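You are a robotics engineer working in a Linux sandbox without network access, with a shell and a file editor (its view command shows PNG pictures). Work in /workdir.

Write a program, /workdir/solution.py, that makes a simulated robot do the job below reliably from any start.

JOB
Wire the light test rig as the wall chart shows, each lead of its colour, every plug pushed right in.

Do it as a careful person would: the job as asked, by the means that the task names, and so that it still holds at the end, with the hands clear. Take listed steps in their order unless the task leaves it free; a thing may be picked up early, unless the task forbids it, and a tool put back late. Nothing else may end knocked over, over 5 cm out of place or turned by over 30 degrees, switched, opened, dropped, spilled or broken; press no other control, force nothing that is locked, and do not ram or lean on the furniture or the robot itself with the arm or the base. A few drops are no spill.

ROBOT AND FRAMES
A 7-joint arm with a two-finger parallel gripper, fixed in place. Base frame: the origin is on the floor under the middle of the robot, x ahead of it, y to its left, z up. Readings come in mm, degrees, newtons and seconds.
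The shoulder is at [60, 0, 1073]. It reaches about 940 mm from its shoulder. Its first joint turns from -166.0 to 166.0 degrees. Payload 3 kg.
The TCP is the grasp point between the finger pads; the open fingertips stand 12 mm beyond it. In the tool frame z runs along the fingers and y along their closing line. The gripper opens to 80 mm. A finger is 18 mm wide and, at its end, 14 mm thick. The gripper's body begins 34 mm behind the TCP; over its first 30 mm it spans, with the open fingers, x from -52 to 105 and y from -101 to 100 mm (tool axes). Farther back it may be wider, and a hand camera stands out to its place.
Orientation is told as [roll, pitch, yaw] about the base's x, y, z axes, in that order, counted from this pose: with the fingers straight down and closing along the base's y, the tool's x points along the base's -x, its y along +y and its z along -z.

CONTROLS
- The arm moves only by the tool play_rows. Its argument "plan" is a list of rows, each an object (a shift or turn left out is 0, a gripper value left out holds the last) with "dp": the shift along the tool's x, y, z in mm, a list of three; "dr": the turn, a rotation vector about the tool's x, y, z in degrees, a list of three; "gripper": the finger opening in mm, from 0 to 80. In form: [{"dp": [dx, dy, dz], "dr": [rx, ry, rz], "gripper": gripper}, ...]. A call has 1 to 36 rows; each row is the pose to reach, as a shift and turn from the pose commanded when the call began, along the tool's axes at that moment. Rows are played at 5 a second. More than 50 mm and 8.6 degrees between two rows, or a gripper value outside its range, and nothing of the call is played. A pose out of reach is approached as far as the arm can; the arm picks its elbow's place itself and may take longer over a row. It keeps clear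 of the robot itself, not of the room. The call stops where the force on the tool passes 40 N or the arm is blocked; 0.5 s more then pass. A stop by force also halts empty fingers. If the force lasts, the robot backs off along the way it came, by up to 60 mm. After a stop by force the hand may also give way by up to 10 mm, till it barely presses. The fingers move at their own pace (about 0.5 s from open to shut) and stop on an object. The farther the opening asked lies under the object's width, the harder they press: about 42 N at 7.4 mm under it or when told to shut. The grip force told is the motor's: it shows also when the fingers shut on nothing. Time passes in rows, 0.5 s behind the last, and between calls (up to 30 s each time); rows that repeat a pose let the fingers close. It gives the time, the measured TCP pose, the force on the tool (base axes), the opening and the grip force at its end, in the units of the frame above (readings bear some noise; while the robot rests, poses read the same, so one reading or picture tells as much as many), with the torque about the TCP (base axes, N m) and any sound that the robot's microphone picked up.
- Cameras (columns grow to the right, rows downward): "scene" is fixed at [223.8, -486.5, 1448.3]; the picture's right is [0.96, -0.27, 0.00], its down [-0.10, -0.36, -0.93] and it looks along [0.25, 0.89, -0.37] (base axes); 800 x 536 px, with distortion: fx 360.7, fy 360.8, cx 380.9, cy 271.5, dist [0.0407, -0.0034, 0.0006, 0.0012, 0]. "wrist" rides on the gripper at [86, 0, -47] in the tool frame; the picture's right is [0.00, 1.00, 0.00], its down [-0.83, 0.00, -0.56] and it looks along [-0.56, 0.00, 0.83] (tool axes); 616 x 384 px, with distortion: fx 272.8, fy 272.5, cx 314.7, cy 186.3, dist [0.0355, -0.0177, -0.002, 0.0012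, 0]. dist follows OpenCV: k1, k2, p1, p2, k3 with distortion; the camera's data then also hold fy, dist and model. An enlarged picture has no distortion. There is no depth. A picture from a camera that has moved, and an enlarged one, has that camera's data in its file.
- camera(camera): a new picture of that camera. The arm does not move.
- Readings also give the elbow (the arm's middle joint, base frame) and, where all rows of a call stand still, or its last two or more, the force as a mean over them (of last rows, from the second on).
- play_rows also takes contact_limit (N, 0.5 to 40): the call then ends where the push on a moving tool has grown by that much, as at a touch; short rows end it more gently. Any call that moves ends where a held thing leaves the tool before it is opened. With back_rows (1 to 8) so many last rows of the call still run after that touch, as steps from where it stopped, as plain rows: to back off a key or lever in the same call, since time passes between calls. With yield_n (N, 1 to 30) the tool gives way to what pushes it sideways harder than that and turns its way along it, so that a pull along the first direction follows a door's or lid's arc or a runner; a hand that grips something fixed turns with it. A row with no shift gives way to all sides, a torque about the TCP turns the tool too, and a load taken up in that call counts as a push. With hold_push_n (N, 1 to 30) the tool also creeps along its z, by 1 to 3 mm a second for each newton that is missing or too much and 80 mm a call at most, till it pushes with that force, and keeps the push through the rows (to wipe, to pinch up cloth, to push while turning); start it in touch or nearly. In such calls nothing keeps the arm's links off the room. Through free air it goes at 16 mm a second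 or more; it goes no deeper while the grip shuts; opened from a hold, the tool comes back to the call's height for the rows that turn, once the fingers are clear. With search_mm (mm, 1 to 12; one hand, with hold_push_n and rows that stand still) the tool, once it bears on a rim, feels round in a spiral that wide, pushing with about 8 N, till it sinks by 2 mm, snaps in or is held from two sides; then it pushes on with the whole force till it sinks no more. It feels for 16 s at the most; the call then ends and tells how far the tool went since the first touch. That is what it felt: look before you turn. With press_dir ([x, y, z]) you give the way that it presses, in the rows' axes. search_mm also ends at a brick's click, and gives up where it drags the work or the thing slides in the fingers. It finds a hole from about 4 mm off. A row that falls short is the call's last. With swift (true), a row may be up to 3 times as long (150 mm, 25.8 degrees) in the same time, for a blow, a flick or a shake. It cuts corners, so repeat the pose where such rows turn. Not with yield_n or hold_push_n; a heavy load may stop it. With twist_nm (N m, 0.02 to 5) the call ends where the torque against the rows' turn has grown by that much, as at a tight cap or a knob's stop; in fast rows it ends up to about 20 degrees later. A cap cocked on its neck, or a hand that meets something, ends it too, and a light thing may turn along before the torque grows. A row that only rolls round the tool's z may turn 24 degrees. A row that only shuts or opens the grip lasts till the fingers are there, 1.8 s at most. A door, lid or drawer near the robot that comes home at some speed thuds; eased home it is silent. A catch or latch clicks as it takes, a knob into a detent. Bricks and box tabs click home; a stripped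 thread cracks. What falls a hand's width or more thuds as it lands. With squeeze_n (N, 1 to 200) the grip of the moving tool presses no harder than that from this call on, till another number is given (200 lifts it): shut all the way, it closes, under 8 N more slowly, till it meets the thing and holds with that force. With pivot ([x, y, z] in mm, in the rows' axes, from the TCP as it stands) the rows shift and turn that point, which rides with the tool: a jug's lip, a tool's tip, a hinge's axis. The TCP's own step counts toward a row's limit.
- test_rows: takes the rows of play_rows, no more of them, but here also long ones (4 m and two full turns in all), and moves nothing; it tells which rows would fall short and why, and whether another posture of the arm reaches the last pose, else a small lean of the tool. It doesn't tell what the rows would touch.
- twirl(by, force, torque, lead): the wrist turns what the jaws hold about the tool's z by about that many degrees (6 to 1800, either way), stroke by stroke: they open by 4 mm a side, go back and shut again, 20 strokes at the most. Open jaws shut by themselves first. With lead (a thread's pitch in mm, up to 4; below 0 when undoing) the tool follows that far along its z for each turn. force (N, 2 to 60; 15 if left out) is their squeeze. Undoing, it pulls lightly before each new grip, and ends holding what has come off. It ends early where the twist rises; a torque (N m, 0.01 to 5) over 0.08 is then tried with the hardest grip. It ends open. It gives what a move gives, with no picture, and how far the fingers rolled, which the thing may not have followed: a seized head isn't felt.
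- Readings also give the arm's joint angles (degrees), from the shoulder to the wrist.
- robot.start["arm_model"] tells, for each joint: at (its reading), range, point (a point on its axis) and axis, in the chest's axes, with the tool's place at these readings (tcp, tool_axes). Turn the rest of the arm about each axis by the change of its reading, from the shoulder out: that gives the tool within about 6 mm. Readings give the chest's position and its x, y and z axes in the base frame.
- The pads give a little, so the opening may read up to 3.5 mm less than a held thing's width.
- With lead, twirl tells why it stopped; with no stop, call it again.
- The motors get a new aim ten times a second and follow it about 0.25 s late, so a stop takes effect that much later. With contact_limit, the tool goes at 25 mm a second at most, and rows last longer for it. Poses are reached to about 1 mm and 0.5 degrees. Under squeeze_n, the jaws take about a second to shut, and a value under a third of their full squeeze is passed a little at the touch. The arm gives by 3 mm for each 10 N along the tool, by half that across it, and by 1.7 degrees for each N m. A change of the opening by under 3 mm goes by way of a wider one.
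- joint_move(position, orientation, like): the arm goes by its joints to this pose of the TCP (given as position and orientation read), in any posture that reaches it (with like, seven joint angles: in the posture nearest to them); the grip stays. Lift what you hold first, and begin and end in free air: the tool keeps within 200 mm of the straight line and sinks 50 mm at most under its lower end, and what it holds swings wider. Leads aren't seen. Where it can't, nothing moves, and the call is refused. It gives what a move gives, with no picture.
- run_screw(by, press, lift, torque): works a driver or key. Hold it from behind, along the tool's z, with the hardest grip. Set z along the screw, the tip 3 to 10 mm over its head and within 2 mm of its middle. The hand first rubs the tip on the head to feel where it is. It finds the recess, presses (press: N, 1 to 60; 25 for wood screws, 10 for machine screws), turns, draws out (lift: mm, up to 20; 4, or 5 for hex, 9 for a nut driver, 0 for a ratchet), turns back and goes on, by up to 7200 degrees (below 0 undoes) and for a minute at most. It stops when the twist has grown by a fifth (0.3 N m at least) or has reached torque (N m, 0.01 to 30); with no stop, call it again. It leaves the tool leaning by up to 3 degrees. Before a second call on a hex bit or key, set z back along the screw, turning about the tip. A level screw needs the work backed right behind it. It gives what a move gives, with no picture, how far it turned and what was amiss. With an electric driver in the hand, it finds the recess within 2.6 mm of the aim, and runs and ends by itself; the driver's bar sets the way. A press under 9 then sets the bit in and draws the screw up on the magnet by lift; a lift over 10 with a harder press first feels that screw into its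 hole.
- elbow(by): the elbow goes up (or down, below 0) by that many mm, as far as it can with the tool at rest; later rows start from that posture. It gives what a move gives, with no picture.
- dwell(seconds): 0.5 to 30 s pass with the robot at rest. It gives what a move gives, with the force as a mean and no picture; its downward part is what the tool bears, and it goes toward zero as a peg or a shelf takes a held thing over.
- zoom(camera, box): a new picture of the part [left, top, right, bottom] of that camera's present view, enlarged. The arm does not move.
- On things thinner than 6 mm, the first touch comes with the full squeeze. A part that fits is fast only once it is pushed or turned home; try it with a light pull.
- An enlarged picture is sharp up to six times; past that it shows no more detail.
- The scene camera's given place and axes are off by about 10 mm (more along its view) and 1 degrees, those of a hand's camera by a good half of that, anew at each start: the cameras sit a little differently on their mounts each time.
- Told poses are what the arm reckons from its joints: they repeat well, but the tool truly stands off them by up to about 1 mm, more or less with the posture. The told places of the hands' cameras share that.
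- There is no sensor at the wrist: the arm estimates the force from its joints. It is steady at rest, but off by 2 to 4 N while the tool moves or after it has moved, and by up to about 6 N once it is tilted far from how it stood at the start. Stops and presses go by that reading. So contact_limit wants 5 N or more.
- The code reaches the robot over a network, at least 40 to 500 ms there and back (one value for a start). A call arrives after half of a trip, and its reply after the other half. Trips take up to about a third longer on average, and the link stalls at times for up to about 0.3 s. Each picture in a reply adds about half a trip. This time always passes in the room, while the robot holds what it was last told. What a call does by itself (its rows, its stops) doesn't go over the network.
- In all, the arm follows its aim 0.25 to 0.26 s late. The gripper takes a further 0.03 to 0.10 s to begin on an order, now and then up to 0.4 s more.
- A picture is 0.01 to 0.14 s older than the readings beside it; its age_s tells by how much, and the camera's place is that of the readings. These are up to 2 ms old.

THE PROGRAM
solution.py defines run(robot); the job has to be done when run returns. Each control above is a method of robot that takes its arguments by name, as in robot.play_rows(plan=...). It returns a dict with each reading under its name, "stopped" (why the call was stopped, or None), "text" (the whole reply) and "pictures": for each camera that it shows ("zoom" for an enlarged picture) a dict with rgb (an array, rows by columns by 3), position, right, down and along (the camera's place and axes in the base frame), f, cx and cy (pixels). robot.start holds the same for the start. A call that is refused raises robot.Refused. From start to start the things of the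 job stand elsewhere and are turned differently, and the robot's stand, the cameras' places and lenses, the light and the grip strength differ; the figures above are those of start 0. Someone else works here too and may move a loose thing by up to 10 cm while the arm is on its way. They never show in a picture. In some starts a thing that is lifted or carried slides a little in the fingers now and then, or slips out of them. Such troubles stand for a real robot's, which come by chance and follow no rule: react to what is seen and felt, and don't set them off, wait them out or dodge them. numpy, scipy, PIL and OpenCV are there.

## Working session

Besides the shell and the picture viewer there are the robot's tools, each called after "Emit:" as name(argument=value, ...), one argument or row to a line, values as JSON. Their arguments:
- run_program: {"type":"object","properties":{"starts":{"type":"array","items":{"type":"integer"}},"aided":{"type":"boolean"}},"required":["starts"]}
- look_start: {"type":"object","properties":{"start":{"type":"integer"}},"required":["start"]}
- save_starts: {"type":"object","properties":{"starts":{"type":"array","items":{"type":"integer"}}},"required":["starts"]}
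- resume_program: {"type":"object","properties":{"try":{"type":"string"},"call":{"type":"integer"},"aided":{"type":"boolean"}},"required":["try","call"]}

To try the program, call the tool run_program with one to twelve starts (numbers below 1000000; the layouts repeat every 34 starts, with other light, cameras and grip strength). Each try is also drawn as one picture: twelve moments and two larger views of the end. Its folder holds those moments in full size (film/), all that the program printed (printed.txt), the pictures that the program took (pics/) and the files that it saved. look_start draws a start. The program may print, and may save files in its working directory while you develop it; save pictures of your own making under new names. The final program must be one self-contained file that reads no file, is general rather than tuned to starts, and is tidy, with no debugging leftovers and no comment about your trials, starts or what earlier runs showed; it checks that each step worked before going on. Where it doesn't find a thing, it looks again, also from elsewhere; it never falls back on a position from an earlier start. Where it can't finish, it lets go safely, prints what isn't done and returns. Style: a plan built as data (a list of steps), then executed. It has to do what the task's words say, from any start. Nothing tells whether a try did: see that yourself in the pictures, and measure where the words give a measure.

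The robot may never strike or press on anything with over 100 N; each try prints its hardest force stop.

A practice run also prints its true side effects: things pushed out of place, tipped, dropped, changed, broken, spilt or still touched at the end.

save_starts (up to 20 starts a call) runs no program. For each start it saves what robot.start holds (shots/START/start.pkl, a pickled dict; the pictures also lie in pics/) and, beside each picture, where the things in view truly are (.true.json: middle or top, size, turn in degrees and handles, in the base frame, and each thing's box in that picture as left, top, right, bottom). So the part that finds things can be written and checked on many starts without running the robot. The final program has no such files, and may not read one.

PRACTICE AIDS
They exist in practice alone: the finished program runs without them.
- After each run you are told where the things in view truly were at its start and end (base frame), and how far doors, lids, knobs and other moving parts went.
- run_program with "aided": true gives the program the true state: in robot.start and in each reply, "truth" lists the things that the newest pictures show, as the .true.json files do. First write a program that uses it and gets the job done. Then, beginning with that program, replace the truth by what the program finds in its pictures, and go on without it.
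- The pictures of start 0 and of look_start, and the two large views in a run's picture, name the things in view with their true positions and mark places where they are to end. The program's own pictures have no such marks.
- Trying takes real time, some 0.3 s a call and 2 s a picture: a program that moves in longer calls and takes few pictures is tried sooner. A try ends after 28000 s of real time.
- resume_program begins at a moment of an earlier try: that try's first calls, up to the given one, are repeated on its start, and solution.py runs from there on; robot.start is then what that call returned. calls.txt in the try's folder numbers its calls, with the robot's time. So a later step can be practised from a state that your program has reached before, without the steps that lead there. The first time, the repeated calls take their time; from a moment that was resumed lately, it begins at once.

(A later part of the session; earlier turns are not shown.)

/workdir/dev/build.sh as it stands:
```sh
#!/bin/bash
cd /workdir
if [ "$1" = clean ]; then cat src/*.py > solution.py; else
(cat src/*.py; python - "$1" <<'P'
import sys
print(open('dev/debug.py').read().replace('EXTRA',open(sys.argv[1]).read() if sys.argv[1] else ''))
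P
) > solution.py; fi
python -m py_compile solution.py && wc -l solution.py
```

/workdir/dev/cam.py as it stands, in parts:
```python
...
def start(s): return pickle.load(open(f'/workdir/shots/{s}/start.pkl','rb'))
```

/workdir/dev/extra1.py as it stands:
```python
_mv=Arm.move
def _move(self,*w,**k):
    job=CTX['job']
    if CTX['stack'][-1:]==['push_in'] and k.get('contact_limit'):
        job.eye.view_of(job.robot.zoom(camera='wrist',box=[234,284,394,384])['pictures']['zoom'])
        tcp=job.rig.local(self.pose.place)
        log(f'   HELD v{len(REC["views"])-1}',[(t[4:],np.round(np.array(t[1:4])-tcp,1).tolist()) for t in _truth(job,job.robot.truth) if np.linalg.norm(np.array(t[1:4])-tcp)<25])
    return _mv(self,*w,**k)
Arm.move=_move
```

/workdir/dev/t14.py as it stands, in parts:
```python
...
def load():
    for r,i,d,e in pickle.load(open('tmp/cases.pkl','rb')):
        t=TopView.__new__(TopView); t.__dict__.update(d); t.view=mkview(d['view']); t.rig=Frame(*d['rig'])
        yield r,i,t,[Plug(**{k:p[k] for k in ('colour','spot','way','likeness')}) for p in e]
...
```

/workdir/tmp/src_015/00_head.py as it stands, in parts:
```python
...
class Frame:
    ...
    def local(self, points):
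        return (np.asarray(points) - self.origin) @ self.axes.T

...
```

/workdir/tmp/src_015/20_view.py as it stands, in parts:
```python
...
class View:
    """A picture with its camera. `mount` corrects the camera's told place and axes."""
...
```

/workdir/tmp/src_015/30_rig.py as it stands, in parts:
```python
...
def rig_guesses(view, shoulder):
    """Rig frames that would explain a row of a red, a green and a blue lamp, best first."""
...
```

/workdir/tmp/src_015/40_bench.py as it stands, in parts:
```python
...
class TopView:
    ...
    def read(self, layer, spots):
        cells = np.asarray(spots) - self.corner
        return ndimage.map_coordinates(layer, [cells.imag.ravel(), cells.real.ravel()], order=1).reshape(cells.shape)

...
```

Emit:
run_program(
  starts=[102,103,104,105,106,107,108,109,110,111,112,113],
  aided=false,
)

```text
start 102: the program ran to its end; ended at 678 s after 341 calls; force stops 0; side effects: none; picture: runs/017_start102/film.png
truly, at the start (base frame, mm): black test lead middle [169.0, 650.0, 743.0]; black barrel plug middle [76.0, 613.0, 747.0], turned 127.0 degrees; black barrel plug middle [107.0, 572.0, 747.0], turned 127.0 degrees; black test lead middle [231.0, 480.0, 743.0]; black barrel plug middle [165.0, 406.0, 747.0], turned 154.0 degrees; black barrel plug middle [211.0, 383.0, 747.0], turned 154.0 degrees; green test lead middle [515.0, 388.0, 743.0]; green barrel plug middle [455.0, 318.0, 747.0], turned 147.0 degrees; green barrel plug middle [499.0, 290.0, 747.0], turned 147.0 degrees; blue test lead middle [621.0, 272.0, 743.0]; blue barrel plug middle [555.0, 258.0, 747.0], turned 112.0 degrees; blue barrel plug middle [575.0, 210.0, 747.0], turned 112.0 degrees; red test lead middle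 [360.0, 502.0, 743.0]; red barrel plug middle [259.0, 439.0, 747.0], turned 165.0 degrees; red barrel plug middle [309.0, 426.0, 747.0], turned 165.0 degrees
truly, at the end (base frame, mm): black test lead middle [175.0, 635.0, 762.0]; black barrel plug middle [269.0, 672.0, 782.0], turned -45.0 degrees; black barrel plug middle [209.0, 732.0, 782.0], turned -45.0 degrees; black test lead middle [293.0, 535.0, 772.0]; black barrel plug middle [356.0, 585.0, 782.0], turned -45.0 degrees; black barrel plug middle [306.0, 636.0, 782.0], turned 135.0 degrees; green test lead middle [445.0, 417.0, 759.0]; green barrel plug middle [582.0, 359.0, 782.0], turned -45.0 degrees; green barrel plug middle [388.0, 554.0, 782.0], turned -45.0 degrees; blue test lead middle [503.0, 390.0, 776.0]; blue barrel plug middle [419.0, 523.0, 782.0], turned -45.0 degrees; blue barrel plug middle [649.0, 292.0, 783.0], turned -44.0 degrees; red test lead middle [402.0, 424.0, 757.0]; red barrel plug middle [450.0, 491.0, 782.0], turned -44.0 degrees; red barrel plug middle [515.0, 426.0, 782.0], turned -44.0 degrees
The rig is wired as the chart shows.

start 103: the program ran to its end; ended at 607 s after 283 calls; force stops 0; side effects: none; picture: runs/017_start103/film.png
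truly, at the start (base frame, mm): black test lead middle [633.0, 404.0, 743.0]; black barrel plug middle [536.0, 426.0, 747.0], turned 92.0 degrees; black barrel plug middle [538.0, 375.0, 747.0], turned 92.0 degrees; black test lead middle [719.0, 250.0, 743.0]; black barrel plug middle [648.0, 320.0, 747.0], turned 62.0 degrees; black barrel plug middle [624.0, 274.0, 747.0], turned 60.0 degrees; green test lead middle [721.0, -43.0, 743.0]; green barrel plug middle [620.0, -35.0, 747.0], turned 85.0 degrees; green barrel plug middle [616.0, -87.0, 747.0], turned 85.0 degrees; blue test lead middle [689.0, -205.0, 743.0]; blue barrel plug middle [584.0, -144.0, 747.0], turned 72.0 degrees; blue barrel plug middle [569.0, -194.0, 747.0], turned 72.0 degrees; red test lead middle [724.0, 117.0, 743.0]; red barrel plug middle [618.0, 134.0, 747.0], turned 121.0 degrees; red barrel plug middle [645.0, 90.0, 747.0], turned 121.0 degrees
truly, at the end (base frame, mm): black test lead middle [673.0, 375.0, 764.0]; black barrel plug middle [765.0, 335.0, 783.0], turned -89.0 degrees; black barrel plug middle [765.0, 420.0, 783.0], turned -90.0 degrees; black test lead middle [673.0, 245.0, 763.0]; black barrel plug middle [766.0, 212.0, 782.0], turned -89.0 degrees; black barrel plug middle [766.0, 284.0, 782.0], turned -90.0 degrees; green test lead middle [717.0, 26.0, 758.0]; green barrel plug middle [766.0, -107.0, 783.0], turned -90.0 degrees; green barrel plug middle [765.0, 167.0, 783.0], turned -88.0 degrees; blue test lead middle [684.0, -39.0, 757.0]; blue barrel plug middle [766.0, -202.0, 782.0], turned -90.0 degrees; blue barrel plug middle [766.0, 124.0, 782.0], turned -90.0 degrees; red test lead middle [720.0, 78.0, 757.0]; red barrel plug middle [766.0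, 80.0, 782.0], turned -90.0 degrees; red barrel plug middle [766.0, -12.0, 782.0], turned -90.0 degrees; blue t-shirt middle [603.0, -417.0, 788.0], its own corners (two of the hem, then the upper outer ends) [[595.0, -322.0, 748.0], [622.0, -427.0, 746.0], [473.0, -336.0, 756.0], [662.0, -347.0, 745.0]], the middle of its top edge [570.0, -527.0, 748.0], 12% lying open
truly, parts that move: door lever turns from 0 (shut) to 40 (open) degrees: -0 at the start, -0 to -0 on the way, -0 at the end
The rig is wired as the chart shows.

start 104: the program ran to its end; ended at 678 s after 323 calls; force stops 0; side effects: none; picture: runs/017_start104/film.png
truly, at the start (base frame, mm): black test lead middle [190.0, 591.0, 743.0]; black barrel plug middle [90.0, 589.0, 747.0], turned 106.0 degrees; black barrel plug middle [105.0, 539.0, 747.0], turned 106.0 degrees; black test lead middle [299.0, 453.0, 743.0]; black barrel plug middle [200.0, 447.0, 747.0], turned 108.0 degrees; black barrel plug middle [216.0, 398.0, 747.0], turned 108.0 degrees; green test lead middle [512.0, 390.0, 743.0]; green barrel plug middle [438.0, 352.0, 747.0], turned 125.0 degrees; green barrel plug middle [468.0, 309.0, 747.0], turned 125.0 degrees; blue test lead middle [536.0, 228.0, 743.0]; blue barrel plug middle [485.0, 119.0, 747.0], turned 168.0 degrees; blue barrel plug middle [536.0, 108.0, 747.0], turned 168.0 degrees; red test lead middle [373.0, 489.0, 743.0]; red barrel plug middle [306.0, 391.0, 747.0], turned 159.0 degrees; red barrel plug middle [354.0, 372.0, 747.0], turned 159.0 degrees
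truly, at the end (base frame, mm): black test lead middle [175.0, 635.0, 762.0]; black barrel plug middle [269.0, 673.0, 782.0], turned -45.0 degrees; black barrel plug middle [209.0, 732.0, 782.0], turned -45.0 degrees; black test lead middle [269.0, 541.0, 763.0]; black barrel plug middle [357.0, 585.0, 782.0], turned -45.0 degrees; black barrel plug middle [306.0, 636.0, 782.0], turned -45.0 degrees; green test lead middle [424.0, 395.0, 759.0]; green barrel plug middle [582.0, 359.0, 783.0], turned -46.0 degrees; green barrel plug middle [388.0, 553.0, 782.0], turned -44.0 degrees; blue test lead middle [483.0, 347.0, 764.0]; blue barrel plug middle [419.0, 523.0, 782.0], turned -45.0 degrees; blue barrel plug middle [649.0, 292.0, 782.0], turned -45.0 degrees; red test lead middle [416.0, 392.0, 760.0]; red barrel plug middle [515.0, 426.0, 782.0], turned 135.0 degrees; red barrel plug middle [450.0, 491.0, 782.0], turned 136.0 degrees
The rig is wired as the chart shows.

start 105: the program ran to its end; ended at 794 s after 378 calls; force stops 1, the hardest at 40 N; side effects: none; picture: runs/017_start105/film.png
truly, at the start (base frame, mm): black test lead middle [168.0, 581.0, 743.0]; black barrel plug middle [82.0, 531.0, 747.0], turned 135.0 degrees; black barrel plug middle [119.0, 495.0, 747.0], turned 135.0 degrees; black test lead middle [380.0, 523.0, 743.0]; black barrel plug middle [295.0, 494.0, 747.0], turned 129.0 degrees; black barrel plug middle [328.0, 454.0, 747.0], turned 129.0 degrees; green test lead middle [464.0, 275.0, 743.0]; green barrel plug middle [358.0, 216.0, 747.0], turned 132.0 degrees; green barrel plug middle [393.0, 177.0, 747.0], turned 132.0 degrees; blue test lead middle [696.0, 130.0, 743.0]; blue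 barrel plug middle [584.0, 89.0, 747.0], turned 120.0 degrees; blue barrel plug middle [610.0, 44.0, 747.0], turned 120.0 degrees; red test lead middle [480.0, 375.0, 744.0]; red barrel plug middle [367.0, 333.0, 747.0], turned 122.0 degrees; red barrel plug middle [395.0, 290.0, 747.0], turned 122.0 degrees
truly, at the end (base frame, mm): black test lead middle [246.0, 564.0, 763.0]; black barrel plug middle [339.0, 602.0, 783.0], turned -45.0 degrees; black barrel plug middle [280.0, 661.0, 782.0], turned -46.0 degrees; black test lead middle [377.0, 478.0, 767.0]; black barrel plug middle [376.0, 565.0, 782.0], turned -45.0 degrees; black barrel plug middle [427.0, 514.0, 782.0], turned -45.0 degrees; green test lead middle [492.0, 315.0, 754.0]; green barrel plug middle [653.0, 289.0, 782.0], turned -45.0 degrees; green barrel plug middle [458.0, 483.0, 782.0], turned -45.0 degrees; blue test lead middle [561.0, 281.0, 771.0]; blue barrel plug middle [489.0, 452.0, 782.0], turned -45.0 degrees; blue barrel plug middle [719.0, 222.0, 781.0], turned -47.0 degrees; red test lead middle [476.0, 348.0, 765.0]; red barrel plug middle [586.0, 355.0, 783.0], turned -44.0 degrees; red barrel plug middle [520.0, 421.0, 783.0], turned -45.0 degrees; blue t-shirt middle [756.0, -45.0, 788.0], its own corners (two of the hem, then the upper outer ends) [[684.0, 15.0, 748.0], [777.0, -39.0, 746.0], [608.0, -80.0, 756.0], [749.0, 46.0, 745.0]], the middle of its top edge [812.0, -147.0, 748.0], 12% lying open
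truly, parts that move: door lever turns from 0 (shut) to 40 (open) degrees: -0 at the start, -0 to -0 on the way, -0 at the end
black lead from dimmer OUT to splitter IN: the fingers closed on nothing; looking again
black lead from dimmer OUT to splitter IN: the fingers closed on nothing; looking again
The rig is wired as the chart shows.

start 106: the program ran to its end; ended at 595 s after 289 calls; force stops 0; side effects: none; picture: runs/017_start106/film.png
truly, at the start (base frame, mm): black test lead middle [226.0, 580.0, 743.0]; black barrel plug middle [134.0, 543.0, 747.0], turned 127.0 degrees; black barrel plug middle [165.0, 501.0, 747.0], turned 127.0 degrees; black test lead middle [342.0, 533.0, 743.0]; black barrel plug middle [255.0, 486.0, 747.0], turned 134.0 degrees; black barrel plug middle [291.0, 448.0, 747.0], turned 134.0 degrees; green test lead middle [555.0, 392.0, 743.0]; green barrel plug middle [442.0, 357.0, 747.0], turned 141.0 degrees; green barrel plug middle [482.0, 325.0, 747.0], turned 141.0 degrees; blue test lead middle [674.0, 245.0, 743.0]; blue barrel plug middle [558.0, 212.0, 747.0], turned 118.0 degrees; blue barrel plug middle [582.0, 166.0, 747.0], turned 118.0 degrees; red test lead middle [416.0, 416.0, 743.0]; red barrel plug middle [333.0, 328.0, 747.0], turned 149.0 degrees; red barrel plug middle [377.0, 302.0, 747.0], turned 149.0 degrees
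truly, at the end (base frame, mm): black test lead middle [246.0, 636.0, 763.0]; black barrel plug middle [340.0, 673.0, 782.0], turned -45.0 degrees; black barrel plug middle [280.0, 732.0, 782.0], turned -46.0 degrees; black test lead middle [338.0, 543.0, 762.0]; black barrel plug middle [427.0, 585.0, 782.0], turned -44.0 degrees; black barrel plug middle [376.0, 636.0, 782.0], turned -45.0 degrees; green test lead middle [503.0, 387.0, 754.0]; green barrel plug middle [653.0, 359.0, 782.0], turned -45.0 degrees; green barrel plug middle [458.0, 554.0, 782.0], turned -45.0 degrees; blue test lead middle [542.0, 351.0, 767.0]; blue barrel plug middle [720.0, 292.0, 782.0], turned -45.0 degrees; blue barrel plug middle [489.0, 523.0, 783.0], turned -46.0 degrees; red test lead middle [486.0, 421.0, 759.0]; red barrel plug middle [586.0, 426.0, 782.0], turned -45.0 degrees; red barrel plug middle [521.0, 491.0, 782.0], turned -45.0 degrees; blue t-shirt middle [756.0, 25.0, 788.0], its own corners (two of the hem, then the upper outer ends) [[684.0, 86.0, 748.0], [777.0, 31.0, 746.0], [608.0, -10.0, 756.0], [749.0, 116.0, 745.0]], the middle of its top edge [812.0, -76.0, 748.0], 12% lying open
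truly, parts that move: door lever turns from 0 (shut) to 40 (open) degrees: -0 at the start, -0 to -0 on the way, -0 at the end
The rig is wired as the chart shows.

start 107: the program ran to its end; ended at 639 s after 325 calls; force stops 0; side effects: none; picture: runs/017_start107/film.png
truly, at the start (base frame, mm): black test lead middle [256.0, 578.0, 743.0]; black barrel plug middle [158.0, 563.0, 747.0], turned 114.0 degrees; black barrel plug middle [179.0, 515.0, 747.0], turned 114.0 degrees; black test lead middle [388.0, 591.0, 743.0]; black barrel plug middle [323.0, 539.0, 747.0], turned 143.0 degrees; black barrel plug middle [364.0, 507.0, 747.0], turned 143.0 degrees; green test lead middle [544.0, 371.0, 746.0]; green barrel plug middle [446.0, 362.0, 747.0], turned 120.0 degrees; green barrel plug middle [472.0, 317.0, 747.0], turned 119.0 degrees; blue test lead middle [589.0, 281.0, 743.0]; blue barrel plug middle [498.0, 202.0, 747.0], turned 144.0 degrees; blue barrel plug middle [540.0, 171.0, 747.0], turned 144.0 degrees; red test lead middle [460.0, 486.0, 743.0]; red barrel plug middle [370.0, 420.0, 747.0], turned 159.0 degrees; red barrel plug middle [418.0, 402.0, 747.0], turned 159.0 degrees
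truly, at the end (base frame, mm): black test lead middle [247.0, 634.0, 761.0]; black barrel plug middle [340.0, 673.0, 782.0], turned -45.0 degrees; black barrel plug middle [280.0, 732.0, 782.0], turned -45.0 degrees; black test lead middle [349.0, 547.0, 769.0]; black barrel plug middle [427.0, 585.0, 782.0], turned -45.0 degrees; black barrel plug middle [376.0, 636.0, 782.0], turned -45.0 degrees; green test lead middle [553.0, 427.0, 765.0]; green barrel plug middle [653.0, 359.0, 782.0], turned -45.0 degrees; green barrel plug middle [458.0, 554.0, 782.0], turned -45.0 degrees; blue test lead middle [585.0, 392.0, 767.0]; blue barrel plug middle [489.0, 523.0, 782.0], turned -45.0 degrees; blue barrel plug middle [720.0, 292.0, 782.0], turned -45.0 degrees; red test lead middle [500.0, 481.0, 769.0]; red barrel plug middle [520.0, 492.0, 782.0], turned -46.0 degrees; red barrel plug middle [586.0, 427.0, 782.0], turned -45.0 degrees; blue t-shirt middle [756.0, 25.0, 788.0], its own corners (two of the hem, then the upper outer ends) [[684.0, 86.0, 748.0], [777.0, 31.0, 746.0], [608.0, -10.0, 756.0], [749.0, 116.0, 745.0]], the middle of its top edge [812.0, -76.0, 748.0], 12% lying open
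truly, parts that move: door lever turns from 0 (shut) to 40 (open) degrees: -0 at the start, -0 to -0 on the way, -0 at the end
The rig is wired as the chart shows.

start 108: the program ran to its end; ended at 652 s after 285 calls; force stops 0; side effects: none; picture: runs/017_start108/film.png
truly, at the start (base frame, mm): black test lead middle [705.0, 401.0, 743.0]; black barrel plug middle [610.0, 371.0, 747.0], turned 123.0 degrees; black barrel plug middle [638.0, 327.0, 747.0], turned 123.0 degrees; black test lead middle [721.0, 246.0, 743.0]; black barrel plug middle [629.0, 275.0, 747.0], turned 87.0 degrees; black barrel plug middle [626.0, 223.0, 747.0], turned 87.0 degrees; green test lead middle [705.0, -50.0, 743.0]; green barrel plug middle [595.0, -43.0, 747.0], turned 84.0 degrees; green barrel plug middle [590.0, -95.0, 747.0], turned 84.0 degrees; blue test lead middle [739.0, -175.0, 743.0]; blue barrel plug middle [670.0, -140.0, 747.0], turned 65.0 degrees; blue barrel plug middle [648.0, -187.0, 747.0], turned 65.0 degrees; red test lead middle [641.0, 69.0, 743.0]; red barrel plug middle [552.0, 151.0, 747.0], turned 59.0 degrees; red barrel plug middle [526.0, 107.0, 747.0], turned 59.0 degrees
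truly, at the end (base frame, mm): black test lead middle [675.0, 367.0, 763.0]; black barrel plug middle [765.0, 335.0, 782.0], turned -89.0 degrees; black barrel plug middle [765.0, 420.0, 783.0], turned -88.0 degrees; black test lead middle [675.0, 243.0, 762.0]; black barrel plug middle [766.0, 212.0, 782.0], turned -90.0 degrees; black barrel plug middle [766.0, 284.0, 782.0], turned -90.0 degrees; green test lead middle [679.0, 10.0, 761.0]; green barrel plug middle [765.0, -107.0, 783.0], turned -90.0 degrees; green barrel plug middle [766.0, 168.0, 782.0], turned 90.0 degrees; blue test lead middle [684.0, -38.0, 773.0]; blue barrel plug middle [766.0, -202.0, 782.0], turned -90.0 degrees; blue barrel plug middle [766.0, 124.0, 782.0], turned -89.0 degrees; red test lead middle [694.0, 41.0, 771.0]; red barrel plug middle [766.0, -12.0, 782.0], turned -90.0 degrees; red barrel plug middle [766.0, 80.0, 782.0], turned -90.0 degrees
truly, parts that move: door lever turns from 0 (shut) to 40 (open) degrees: -0 at the start, -0 to -0 on the way, -0 at the end
The rig is wired as the chart shows.

start 109: the program ran to its end; ended at 625 s after 306 calls; force stops 0; side effects: none; picture: runs/017_start109/film.png
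truly, at the start (base frame, mm): black test lead middle [223.0, 745.0, 744.0]; black barrel plug middle [137.0, 696.0, 747.0], turned 135.0 degrees; black barrel plug middle [173.0, 659.0, 747.0], turned 135.0 degrees; black test lead middle [188.0, 673.0, 743.0]; black barrel plug middle [147.0, 582.0, 747.0], turned 171.0 degrees; black barrel plug middle [199.0, 574.0, 747.0], turned 171.0 degrees; green test lead middle [548.0, 345.0, 743.0]; green barrel plug middle [427.0, 350.0, 747.0], turned 100.0 degrees; green barrel plug middle [436.0, 299.0, 747.0], turned 100.0 degrees; blue test lead middle [682.0, 340.0, 744.0]; blue barrel plug middle [619.0, 252.0, 747.0], turned 169.0 degrees; blue barrel plug middle [669.0, 242.0, 747.0], turned 169.0 degrees; red test lead middle [327.0, 552.0, 743.0]; red barrel plug middle [240.0, 468.0, 747.0], turned 146.0 degrees; red barrel plug middle [283.0, 439.0, 747.0], turned 146.0 degrees; blue t-shirt middle [756.0, 96.0, 788.0], its own corners (two of the hem, then the upper outer ends) [[684.0, 157.0, 748.0], [777.0, 102.0, 746.0], [608.0, 61.0, 756.0], [749.0, 187.0, 745.0]], the middle of its top edge [812.0, -5.0, 748.0], 12% lying open
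truly, at the end (base frame, mm): black test lead middle [297.0, 697.0, 772.0]; black barrel plug middle [339.0, 743.0, 782.0], turned -45.0 degrees; black barrel plug middle [280.0, 803.0, 782.0], turned 135.0 degrees; black test lead middle [333.0, 652.0, 767.0]; black barrel plug middle [376.0, 706.0, 783.0], turned -45.0 degrees; black barrel plug middle [427.0, 656.0, 782.0], turned 135.0 degrees; green test lead middle [533.0, 478.0, 757.0]; green barrel plug middle [653.0, 430.0, 782.0], turned -45.0 degrees; green barrel plug middle [458.0, 624.0, 782.0], turned -45.0 degrees; blue test lead middle [565.0, 433.0, 759.0]; blue barrel plug middle [489.0, 593.0, 782.0], turned -45.0 degrees; blue barrel plug middle [720.0, 363.0, 782.0], turned -45.0 degrees; red test lead middle [520.0, 531.0, 760.0]; red barrel plug middle [586.0, 497.0, 782.0], turned -45.0 degrees; red barrel plug middle [521.0, 562.0, 782.0], turned 135.0 degrees
truly, parts that move: door lever turns from 0 (shut) to 40 (open) degrees: -0 at the start, -0 to -0 on the way, -0 at the end
The rig is wired as the chart shows.

start 110: the program ran to its end; ended at 546 s after 271 calls; force stops 0; side effects: none; picture: runs/017_start110/film.png
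truly, at the start (base frame, mm): black test lead middle [158.0, 624.0, 743.0]; black barrel plug middle [61.0, 601.0, 747.0], turned 119.0 degrees; black barrel plug middle [86.0, 556.0, 747.0], turned 119.0 degrees; black test lead middle [325.0, 636.0, 743.0]; black barrel plug middle [234.0, 598.0, 747.0], turned 146.0 degrees; black barrel plug middle [277.0, 569.0, 747.0], turned 146.0 degrees; green test lead middle [516.0, 424.0, 743.0]; green barrel plug middle [420.0, 361.0, 747.0], turned 170.0 degrees; green barrel plug middle [471.0, 352.0, 747.0], turned 170.0 degrees; blue test lead middle [550.0, 282.0, 743.0]; blue barrel plug middle [438.0, 237.0, 747.0], turned 125.0 degrees; blue barrel plug middle [467.0, 194.0, 747.0], turned 125.0 degrees; red test lead middle [418.0, 512.0, 743.0]; red barrel plug middle [309.0, 460.0, 747.0], turned 141.0 degrees; red barrel plug middle [349.0, 428.0, 747.0], turned 141.0 degrees
truly, at the end (base frame, mm): black test lead middle [210.0, 671.0, 762.0]; black barrel plug middle [304.0, 708.0, 782.0], turned -45.0 degrees; black barrel plug middle [245.0, 767.0, 782.0], turned -45.0 degrees; black test lead middle [295.0, 596.0, 761.0]; black barrel plug middle [392.0, 620.0, 782.0], turned -45.0 degrees; black barrel plug middle [341.0, 671.0, 782.0], turned -45.0 degrees; green test lead middle [490.0, 467.0, 756.0]; green barrel plug middle [423.0, 589.0, 782.0], turned -44.0 degrees; green barrel plug middle [617.0, 395.0, 782.0], turned -45.0 degrees; blue test lead middle [511.0, 385.0, 760.0]; blue barrel plug middle [684.0, 328.0, 782.0], turned -45.0 degrees; blue barrel plug middle [454.0, 558.0, 783.0], turned -45.0 degrees; red test lead middle [432.0, 476.0, 765.0]; red barrel plug middle [550.0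, 462.0, 782.0], turned -45.0 degrees; red barrel plug middle [485.0, 527.0, 783.0], turned -44.0 degrees; blue t-shirt middle [721.0, 61.0, 788.0], its own corners (two of the hem, then the upper outer ends) [[649.0, 121.0, 748.0], [742.0, 67.0, 746.0], [573.0, 26.0, 756.0], [714.0, 152.0, 745.0]], the middle of its top edge [776.0, -41.0, 748.0], 12% lying open
truly, parts that move: door lever turns from 0 (shut) to 40 (open) degrees: -0 at the start, -0 to -0 on the way, -0 at the end
The rig is wired as the chart shows.

start 111: the program ran to its end; ended at 611 s after 272 calls; force stops 0; side effects: none; picture: runs/017_start111/film.png
truly, at the start (base frame, mm): black test lead middle [196.0, 545.0, 744.0]; black barrel plug middle [97.0, 548.0, 747.0], turned 101.0 degrees; black barrel plug middle [108.0, 499.0, 747.0], turned 106.0 degrees; black test lead middle [266.0, 510.0, 744.0]; black barrel plug middle [196.0, 446.0, 747.0], turned 150.0 degrees; black barrel plug middle [234.0, 412.0, 747.0], turned 151.0 degrees; green test lead middle [485.0, 384.0, 743.0]; green barrel plug middle [375.0, 340.0, 747.0], turned 136.0 degrees; green barrel plug middle [412.0, 304.0, 747.0], turned 136.0 degrees; blue test lead middle [498.0, 279.0, 743.0]; blue barrel plug middle [396.0, 207.0, 747.0], turned 161.0 degrees; blue barrel plug middle [444.0, 190.0, 747.0], turned 161.0 degrees; red test lead middle [366.0, 401.0, 743.0]; red barrel plug middle [292.0, 328.0, 747.0], turned 116.0 degrees; red barrel plug middle [315.0, 282.0, 747.0], turned 116.0 degrees
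truly, at the end (base frame, mm): black test lead middle [209.0, 626.0, 767.0]; black barrel plug middle [269.0, 672.0, 782.0], turned -44.0 degrees; black barrel plug middle [209.0, 732.0, 782.0], turned -45.0 degrees; black test lead middle [287.0, 578.0, 762.0]; black barrel plug middle [357.0, 585.0, 782.0], turned -45.0 degrees; black barrel plug middle [305.0, 636.0, 782.0], turned -47.0 degrees; green test lead middle [451.0, 418.0, 755.0]; green barrel plug middle [582.0, 359.0, 782.0], turned -45.0 degrees; green barrel plug middle [388.0, 554.0, 782.0], turned -45.0 degrees; blue test lead middle [473.0, 353.0, 759.0]; blue barrel plug middle [649.0, 292.0, 782.0], turned -45.0 degrees; blue barrel plug middle [419.0, 522.0, 783.0], turned -45.0 degrees; red test lead middle [429.0, 414.0, 757.0]; red barrel plug middle [515.0, 426.0, 782.0], turned -44.0 degrees; red barrel plug middle [450.0, 492.0, 782.0], turned -45.0 degrees; blue t-shirt middle [685.0, 25.0, 788.0], its own corners (two of the hem, then the upper outer ends) [[613.0, 86.0, 748.0], [706.0, 31.0, 746.0], [537.0, -10.0, 756.0], [679.0, 116.0, 745.0]], the middle of its top edge [741.0, -76.0, 748.0], 12% lying open
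The rig is wired as the chart shows.

start 112: the program ran to its end; ended at 724 s after 288 calls; force stops 0; side effects: none; picture: runs/017_start112/film.png
truly, at the start (base frame, mm): black test lead middle [248.0, 731.0, 743.0]; black barrel plug middle [186.0, 671.0, 747.0], turned 156.0 degrees; black barrel plug middle [233.0, 649.0, 747.0], turned 156.0 degrees; black test lead middle [277.0, 538.0, 743.0]; black barrel plug middle [184.0, 501.0, 747.0], turned 127.0 degrees; black barrel plug middle [215.0, 459.0, 747.0], turned 127.0 degrees; green test lead middle [550.0, 411.0, 743.0]; green barrel plug middle [455.0, 357.0, 747.0], turned 156.0 degrees; green barrel plug middle [502.0, 336.0, 747.0], turned 156.0 degrees; blue test lead middle [650.0, 309.0, 743.0]; blue barrel plug middle [567.0, 284.0, 747.0], turned 129.0 degrees; blue barrel plug middle [599.0, 244.0, 747.0], turned 129.0 degrees; red test lead middle [420.0, 462.0, 743.0]; red barrel plug middle [299.0, 467.0, 747.0], turned 100.0 degrees; red barrel plug middle [308.0, 416.0, 747.0], turned 100.0 degrees
truly, at the end (base frame, mm): black test lead middle [231.0, 671.0, 774.0]; black barrel plug middle [245.0, 767.0, 782.0], turned -45.0 degrees; black barrel plug middle [304.0, 708.0, 783.0], turned 134.0 degrees; black test lead middle [304.0, 577.0, 762.0]; black barrel plug middle [392.0, 620.0, 783.0], turned -44.0 degrees; black barrel plug middle [341.0, 671.0, 781.0], turned -45.0 degrees; green test lead middle [505.0, 460.0, 756.0]; green barrel plug middle [617.0, 395.0, 782.0], turned -46.0 degrees; green barrel plug middle [423.0, 589.0, 783.0], turned -45.0 degrees; blue test lead middle [520.0, 391.0, 754.0]; blue barrel plug middle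 [684.0, 328.0, 782.0], turned -46.0 degrees; blue barrel plug middle [454.0, 558.0, 782.0], turned -45.0 degrees; red test lead middle [458.0, 458.0, 769.0]; red barrel plug middle [550.0, 462.0, 782.0], turned -45.0 degrees; red barrel plug middle [485.0, 527.0, 782.0], turned -45.0 degrees; blue t-shirt middle [721.0, 61.0, 788.0], its own corners (two of the hem, then the upper outer ends) [[649.0, 121.0, 748.0], [742.0, 67.0, 746.0], [573.0, 26.0, 756.0], [714.0, 152.0, 745.0]], the middle of its top edge [776.0, -41.0, 748.0], 12% lying open
The rig is wired as the chart shows.

start 113: the program ran to its end; ended at 728 s after 342 calls; force stops 0; side effects: none; picture: runs/017_start113/film.png
truly, at the start (base frame, mm): black test lead middle [267.0, 650.0, 744.0]; black barrel plug middle [180.0, 603.0, 747.0], turned 133.0 degrees; black barrel plug middle [215.0, 565.0, 747.0], turned 133.0 degrees; black test lead middle [235.0, 559.0, 743.0]; black barrel plug middle [159.0, 494.0, 747.0], turned 146.0 degrees; black barrel plug middle [202.0, 465.0, 747.0], turned 146.0 degrees; green test lead middle [451.0, 450.0, 744.0]; green barrel plug middle [406.0, 341.0, 747.0], turned 167.0 degrees; green barrel plug middle [447.0, 328.0, 747.0], turned 172.0 degrees; blue test lead middle [580.0, 307.0, 743.0]; blue barrel plug middle [530.0, 197.0, 747.0], turned 168.0 degrees; blue barrel plug middle [581.0, 186.0, 747.0], turned 168.0 degrees; red test lead middle [425.0, 416.0, 743.0]; red barrel plug middle [306.0, 409.0, 747.0], turned 111.0 degrees; red barrel plug middle [319.0, 357.0, 747.0], turned 104.0 degrees
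truly, at the end (base frame, mm): black test lead middle [257.0, 660.0, 762.0]; black barrel plug middle [304.0, 708.0, 783.0], turned -45.0 degrees; black barrel plug middle [245.0, 767.0, 782.0], turned -45.0 degrees; black test lead middle [289.0, 614.0, 767.0]; black barrel plug middle [392.0, 620.0, 782.0], turned -45.0 degrees; black barrel plug middle [341.0, 671.0, 782.0], turned 135.0 degrees; green test lead middle [480.0, 452.0, 765.0]; green barrel plug middle [423.0, 589.0, 782.0], turned -46.0 degrees; blue test lead middle [523.0, 385.0, 761.0]; blue barrel plug middle [454.0, 558.0, 782.0], turned -45.0 degrees; red test lead middle [474.0, 453.0, 759.0]; red barrel plug middle [550.0, 461.0, 783.0], turned -44.0 degrees; red barrel plug middle [485.0, 527.0, 782.0], turned -47.0 degrees
blue lead from splitter B to blue IN: the fingers closed on nothing; looking again
The rig is wired as the chart shows.
```

View /workdir/runs/017_start113/film.png

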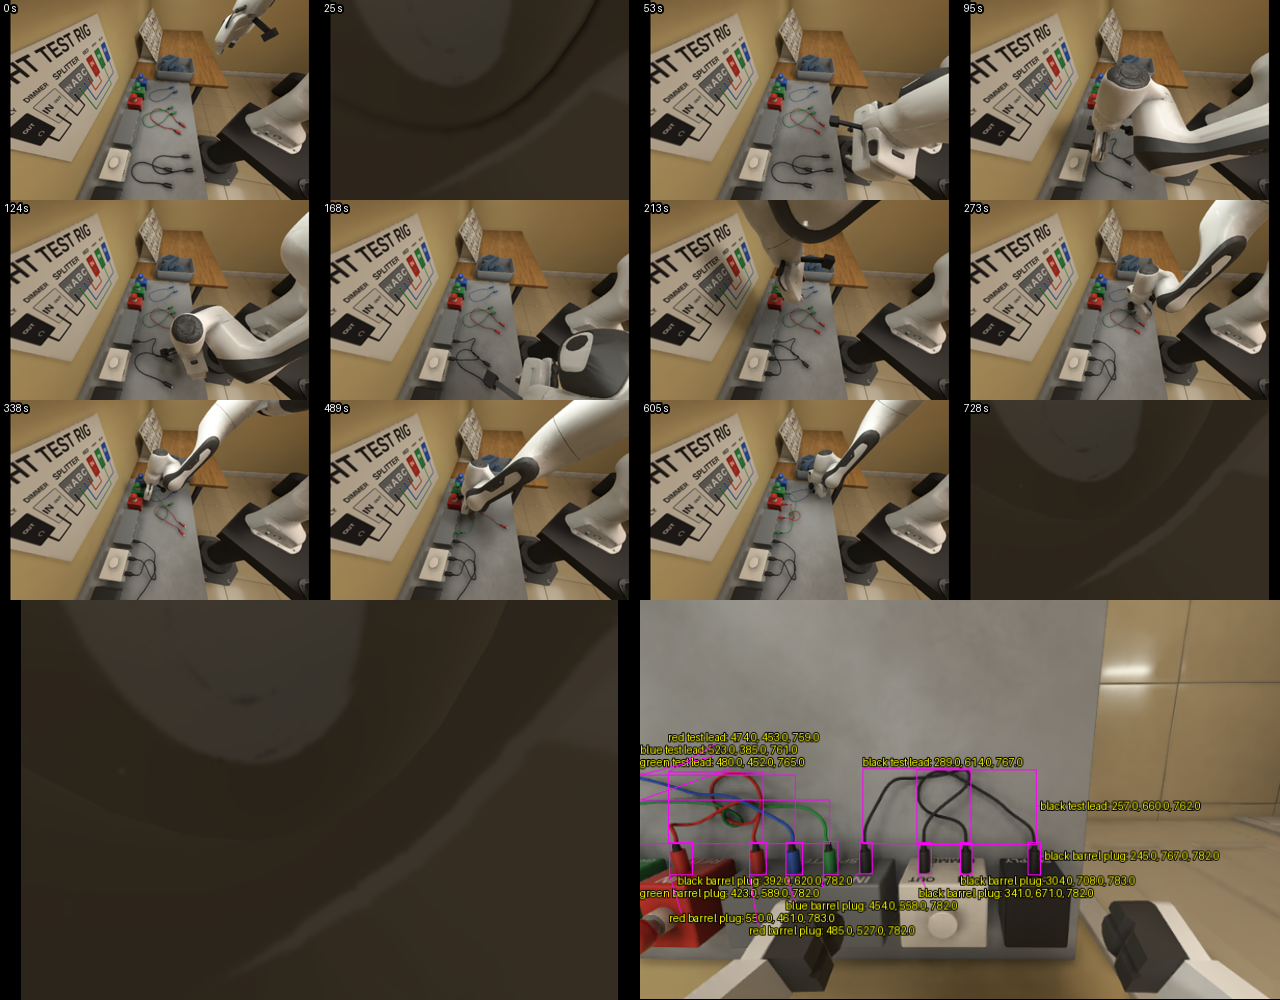

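```bash
cd /workdir; ls runs/017_start105 runs/017_start105/film; ls runs/017_start105/pics | wc -l; head -c 1500 runs/017_start105/calls.txt; grep -n -i "stop" runs/017_start105/calls.txt | head -40 | cut -c1-250
```

```text
runs/017_start105:
calls.txt
film
film.png
pics
printed.txt
solution.py

runs/017_start105/film:
00_0s.png
01_34s.png
02_60s.png
03_102s.png
04_128s.png
05_184s.png
06_237s.png
07_334s.png
08_417s.png
09_584s.png
10_686s.png
11_794s.png
182
1 3.2 s play_rows
2 5.2 s joint_move
3 5.4 s camera
4 7.5 s play_rows
5 7.7 s camera
6 10.3 s play_rows
7 10.5 s camera
8 13.1 s play_rows
9 13.2 s camera
10 15.5 s play_rows
11 15.7 s camera
12 19.5 s play_rows
13 19.6 s camera
14 22.2 s play_rows
15 22.4 s camera
16 25.2 s play_rows
17 25.4 s camera
18 28.6 s play_rows
19 28.7 s camera
20 31.3 s play_rows
21 31.5 s camera
22 34.1 s play_rows
23 34.2 s camera
24 38.6 s play_rows
25 41.2 s play_rows
26 42.8 s play_rows
27 45.9 s play_rows
28 47.7 s joint_move
29 47.9 s camera
30 50.5 s play_rows
31 50.6 s camera
32 53.0 s play_rows
33 53.2 s camera
34 59.7 s play_rows
35 61.2 s play_rows
36 61.3 s camera
37 64.1 s play_rows
38 67.0 s play_rows
39 68.8 s play_rows
40 70.9 s play_rows
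41 76.4 s play_rows
42 78.2 s play_rows
43 80.5 s play_rows
44 82.2 s play_rows
45 83.4 s play_rows
46 85.3 s play_rows
47 87.2 s play_rows
48 89.8 s play_rows
49 90.0 s camera
50 92.4 s play_rows
51 92.5 s camera
52 94.9 s play_rows
53 96.9 s joint_move
54 97.0 s camera
55 101.8 s play_rows
56 101.9 s camera
57 104.0 s play_rows
58 104.2 s camera
59 107.2 s play_rows
60 110.0 s play_rows
61 111.7 s play_rows
62 113.8 s play_rows
63 117.2 s play_rows
64 119.5 s play_rows
65 121.6 s play_rows
66 125.4 s play_rows
67 127.0 s play_rows
68 128.3 s play_rows
69 130.0 s play_rows
70 131.6 s play_rows
71 133.9 s play_rows
72 134.0 s camera
73 136.4 s play_rows
74 136.6 s camera
75 139.0 s play_rows
76 139.2 s camera
77 143.0 s play_rows
78 143.2 s camera
```

```bash
cd /workdir && ls runs/017_start113/pics | tail -8; cat > dev/t33.py <<'E'
import pickle,json,sys,glob
import numpy as np
exec(''.join(open(f).read() for f in sorted(glob.glob('src/*.py'))))
for s in sys.argv[1:]:
    st=pickle.load(open(f'shots/{s}/start.pkl','rb'))
    sh=np.array(st["chest position"]) + st["arm_model"]["point"][0]
    g=[r[0] for r in (rig_guesses(View(p),sh)[:1] for k,p in st['pictures'].items()) if r]
    print(s,np.round(g[-1].local(st['pictures']['scene']['position'])).astype(int).tolist(),end='; ')
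E
python dev/t33.py $(seq 0 34) $(seq 36 54); echo; python - <<'E'
import glob,cv2,numpy as np
f=sorted(glob.glob('/workdir/runs/017_start113/pics/*wrist.png'))[-3:]
cv2.imwrite('/workdir/tmp/a.png',np.hstack([cv2.imread(x) for x in f]))
E
```

```text
370_wrist.json
370_wrist.png
385_wrist.json
385_wrist.png
387_wrist.json
387_wrist.png
389_wrist.json
389_wrist.png
0 [594, -812, 708]; 1 [588, -477, 703]; 2 [-232, -317, 542]; 3 [594, -711, 547]; 4 [665, -762, 704]; 5 [-275, -93, 540]; 6 [592, -674, 707]; 7 [608, -917, 705]; 8 [784, -874, 554]; 9 [-377, -155, 542]; 10 [-191, -350, 699]; 11 [658, -796, 704]; 12 [-108, -130, 699]; 13 [600, -1004, 548]; 14 [-408, -287, 545]; 15 [810, -687, 547]; 16 [760, -750, 705]; 17 [-312, -258, 542]; 18 [609, -693, 549]; 19 [-378, -161, 542]; 20 [-345, -130, 541]; 21 [-389, -324, 543]; 22 [-299, -186, 700]; 23 [592, -908, 704]; 24 [-270, -387, 541]; 25 [758, -750, 706]; 26 [-280, -424, 541]; 27 [658, -775, 703]; 28 [-213, -171, 700]; 29 [-118, -236, 699]; 30 [588, -882, 550]; 31 [638, -789, 553]; 32 [559, -797, 545]; 33 [753, -685, 549]; 34 [-363, -162, 700]; 36 [-248, -90, 542]; 37 [-347, -69, 541]; 38 [-190, -451, 543]; 39 [628, -758, 709]; 40 [-360, -601, 548]; 41 [-253, -410, 542]; 42 [657, -856, 708]; 43 [725, -683, 553]; 44 [-151, -207, 700]; 45 [791, -868, 705]; 46 [-281, -308, 701]; 47 [-304, -423, 701]; 48 [615, -766, 704]; 49 [809, -698, 550]; 50 [-327, -248, 543]; 51 [736, -757, 709]; 52 [539, -823, 553]; 53 [-347, -310, 542]; 54 [743, -624, 548]; 
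```

View /workdir/tmp/a.png

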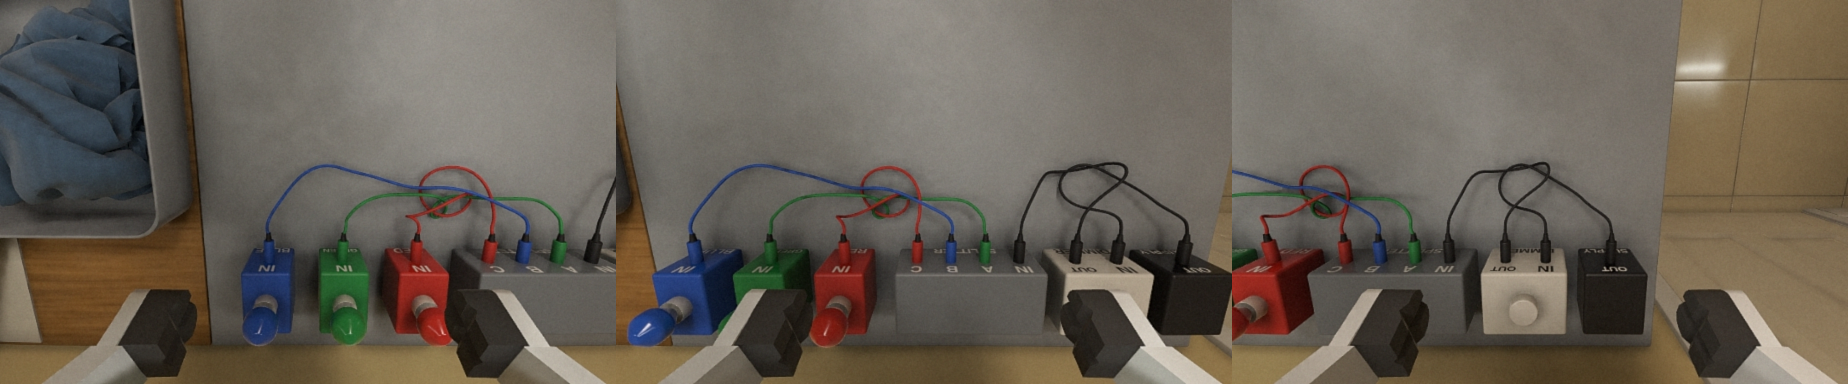

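```bash
cd /workdir && cp solution.py tmp/solution_017.py && dev/build.sh dev/extra1.py
```

```text
1410 solution.py
```

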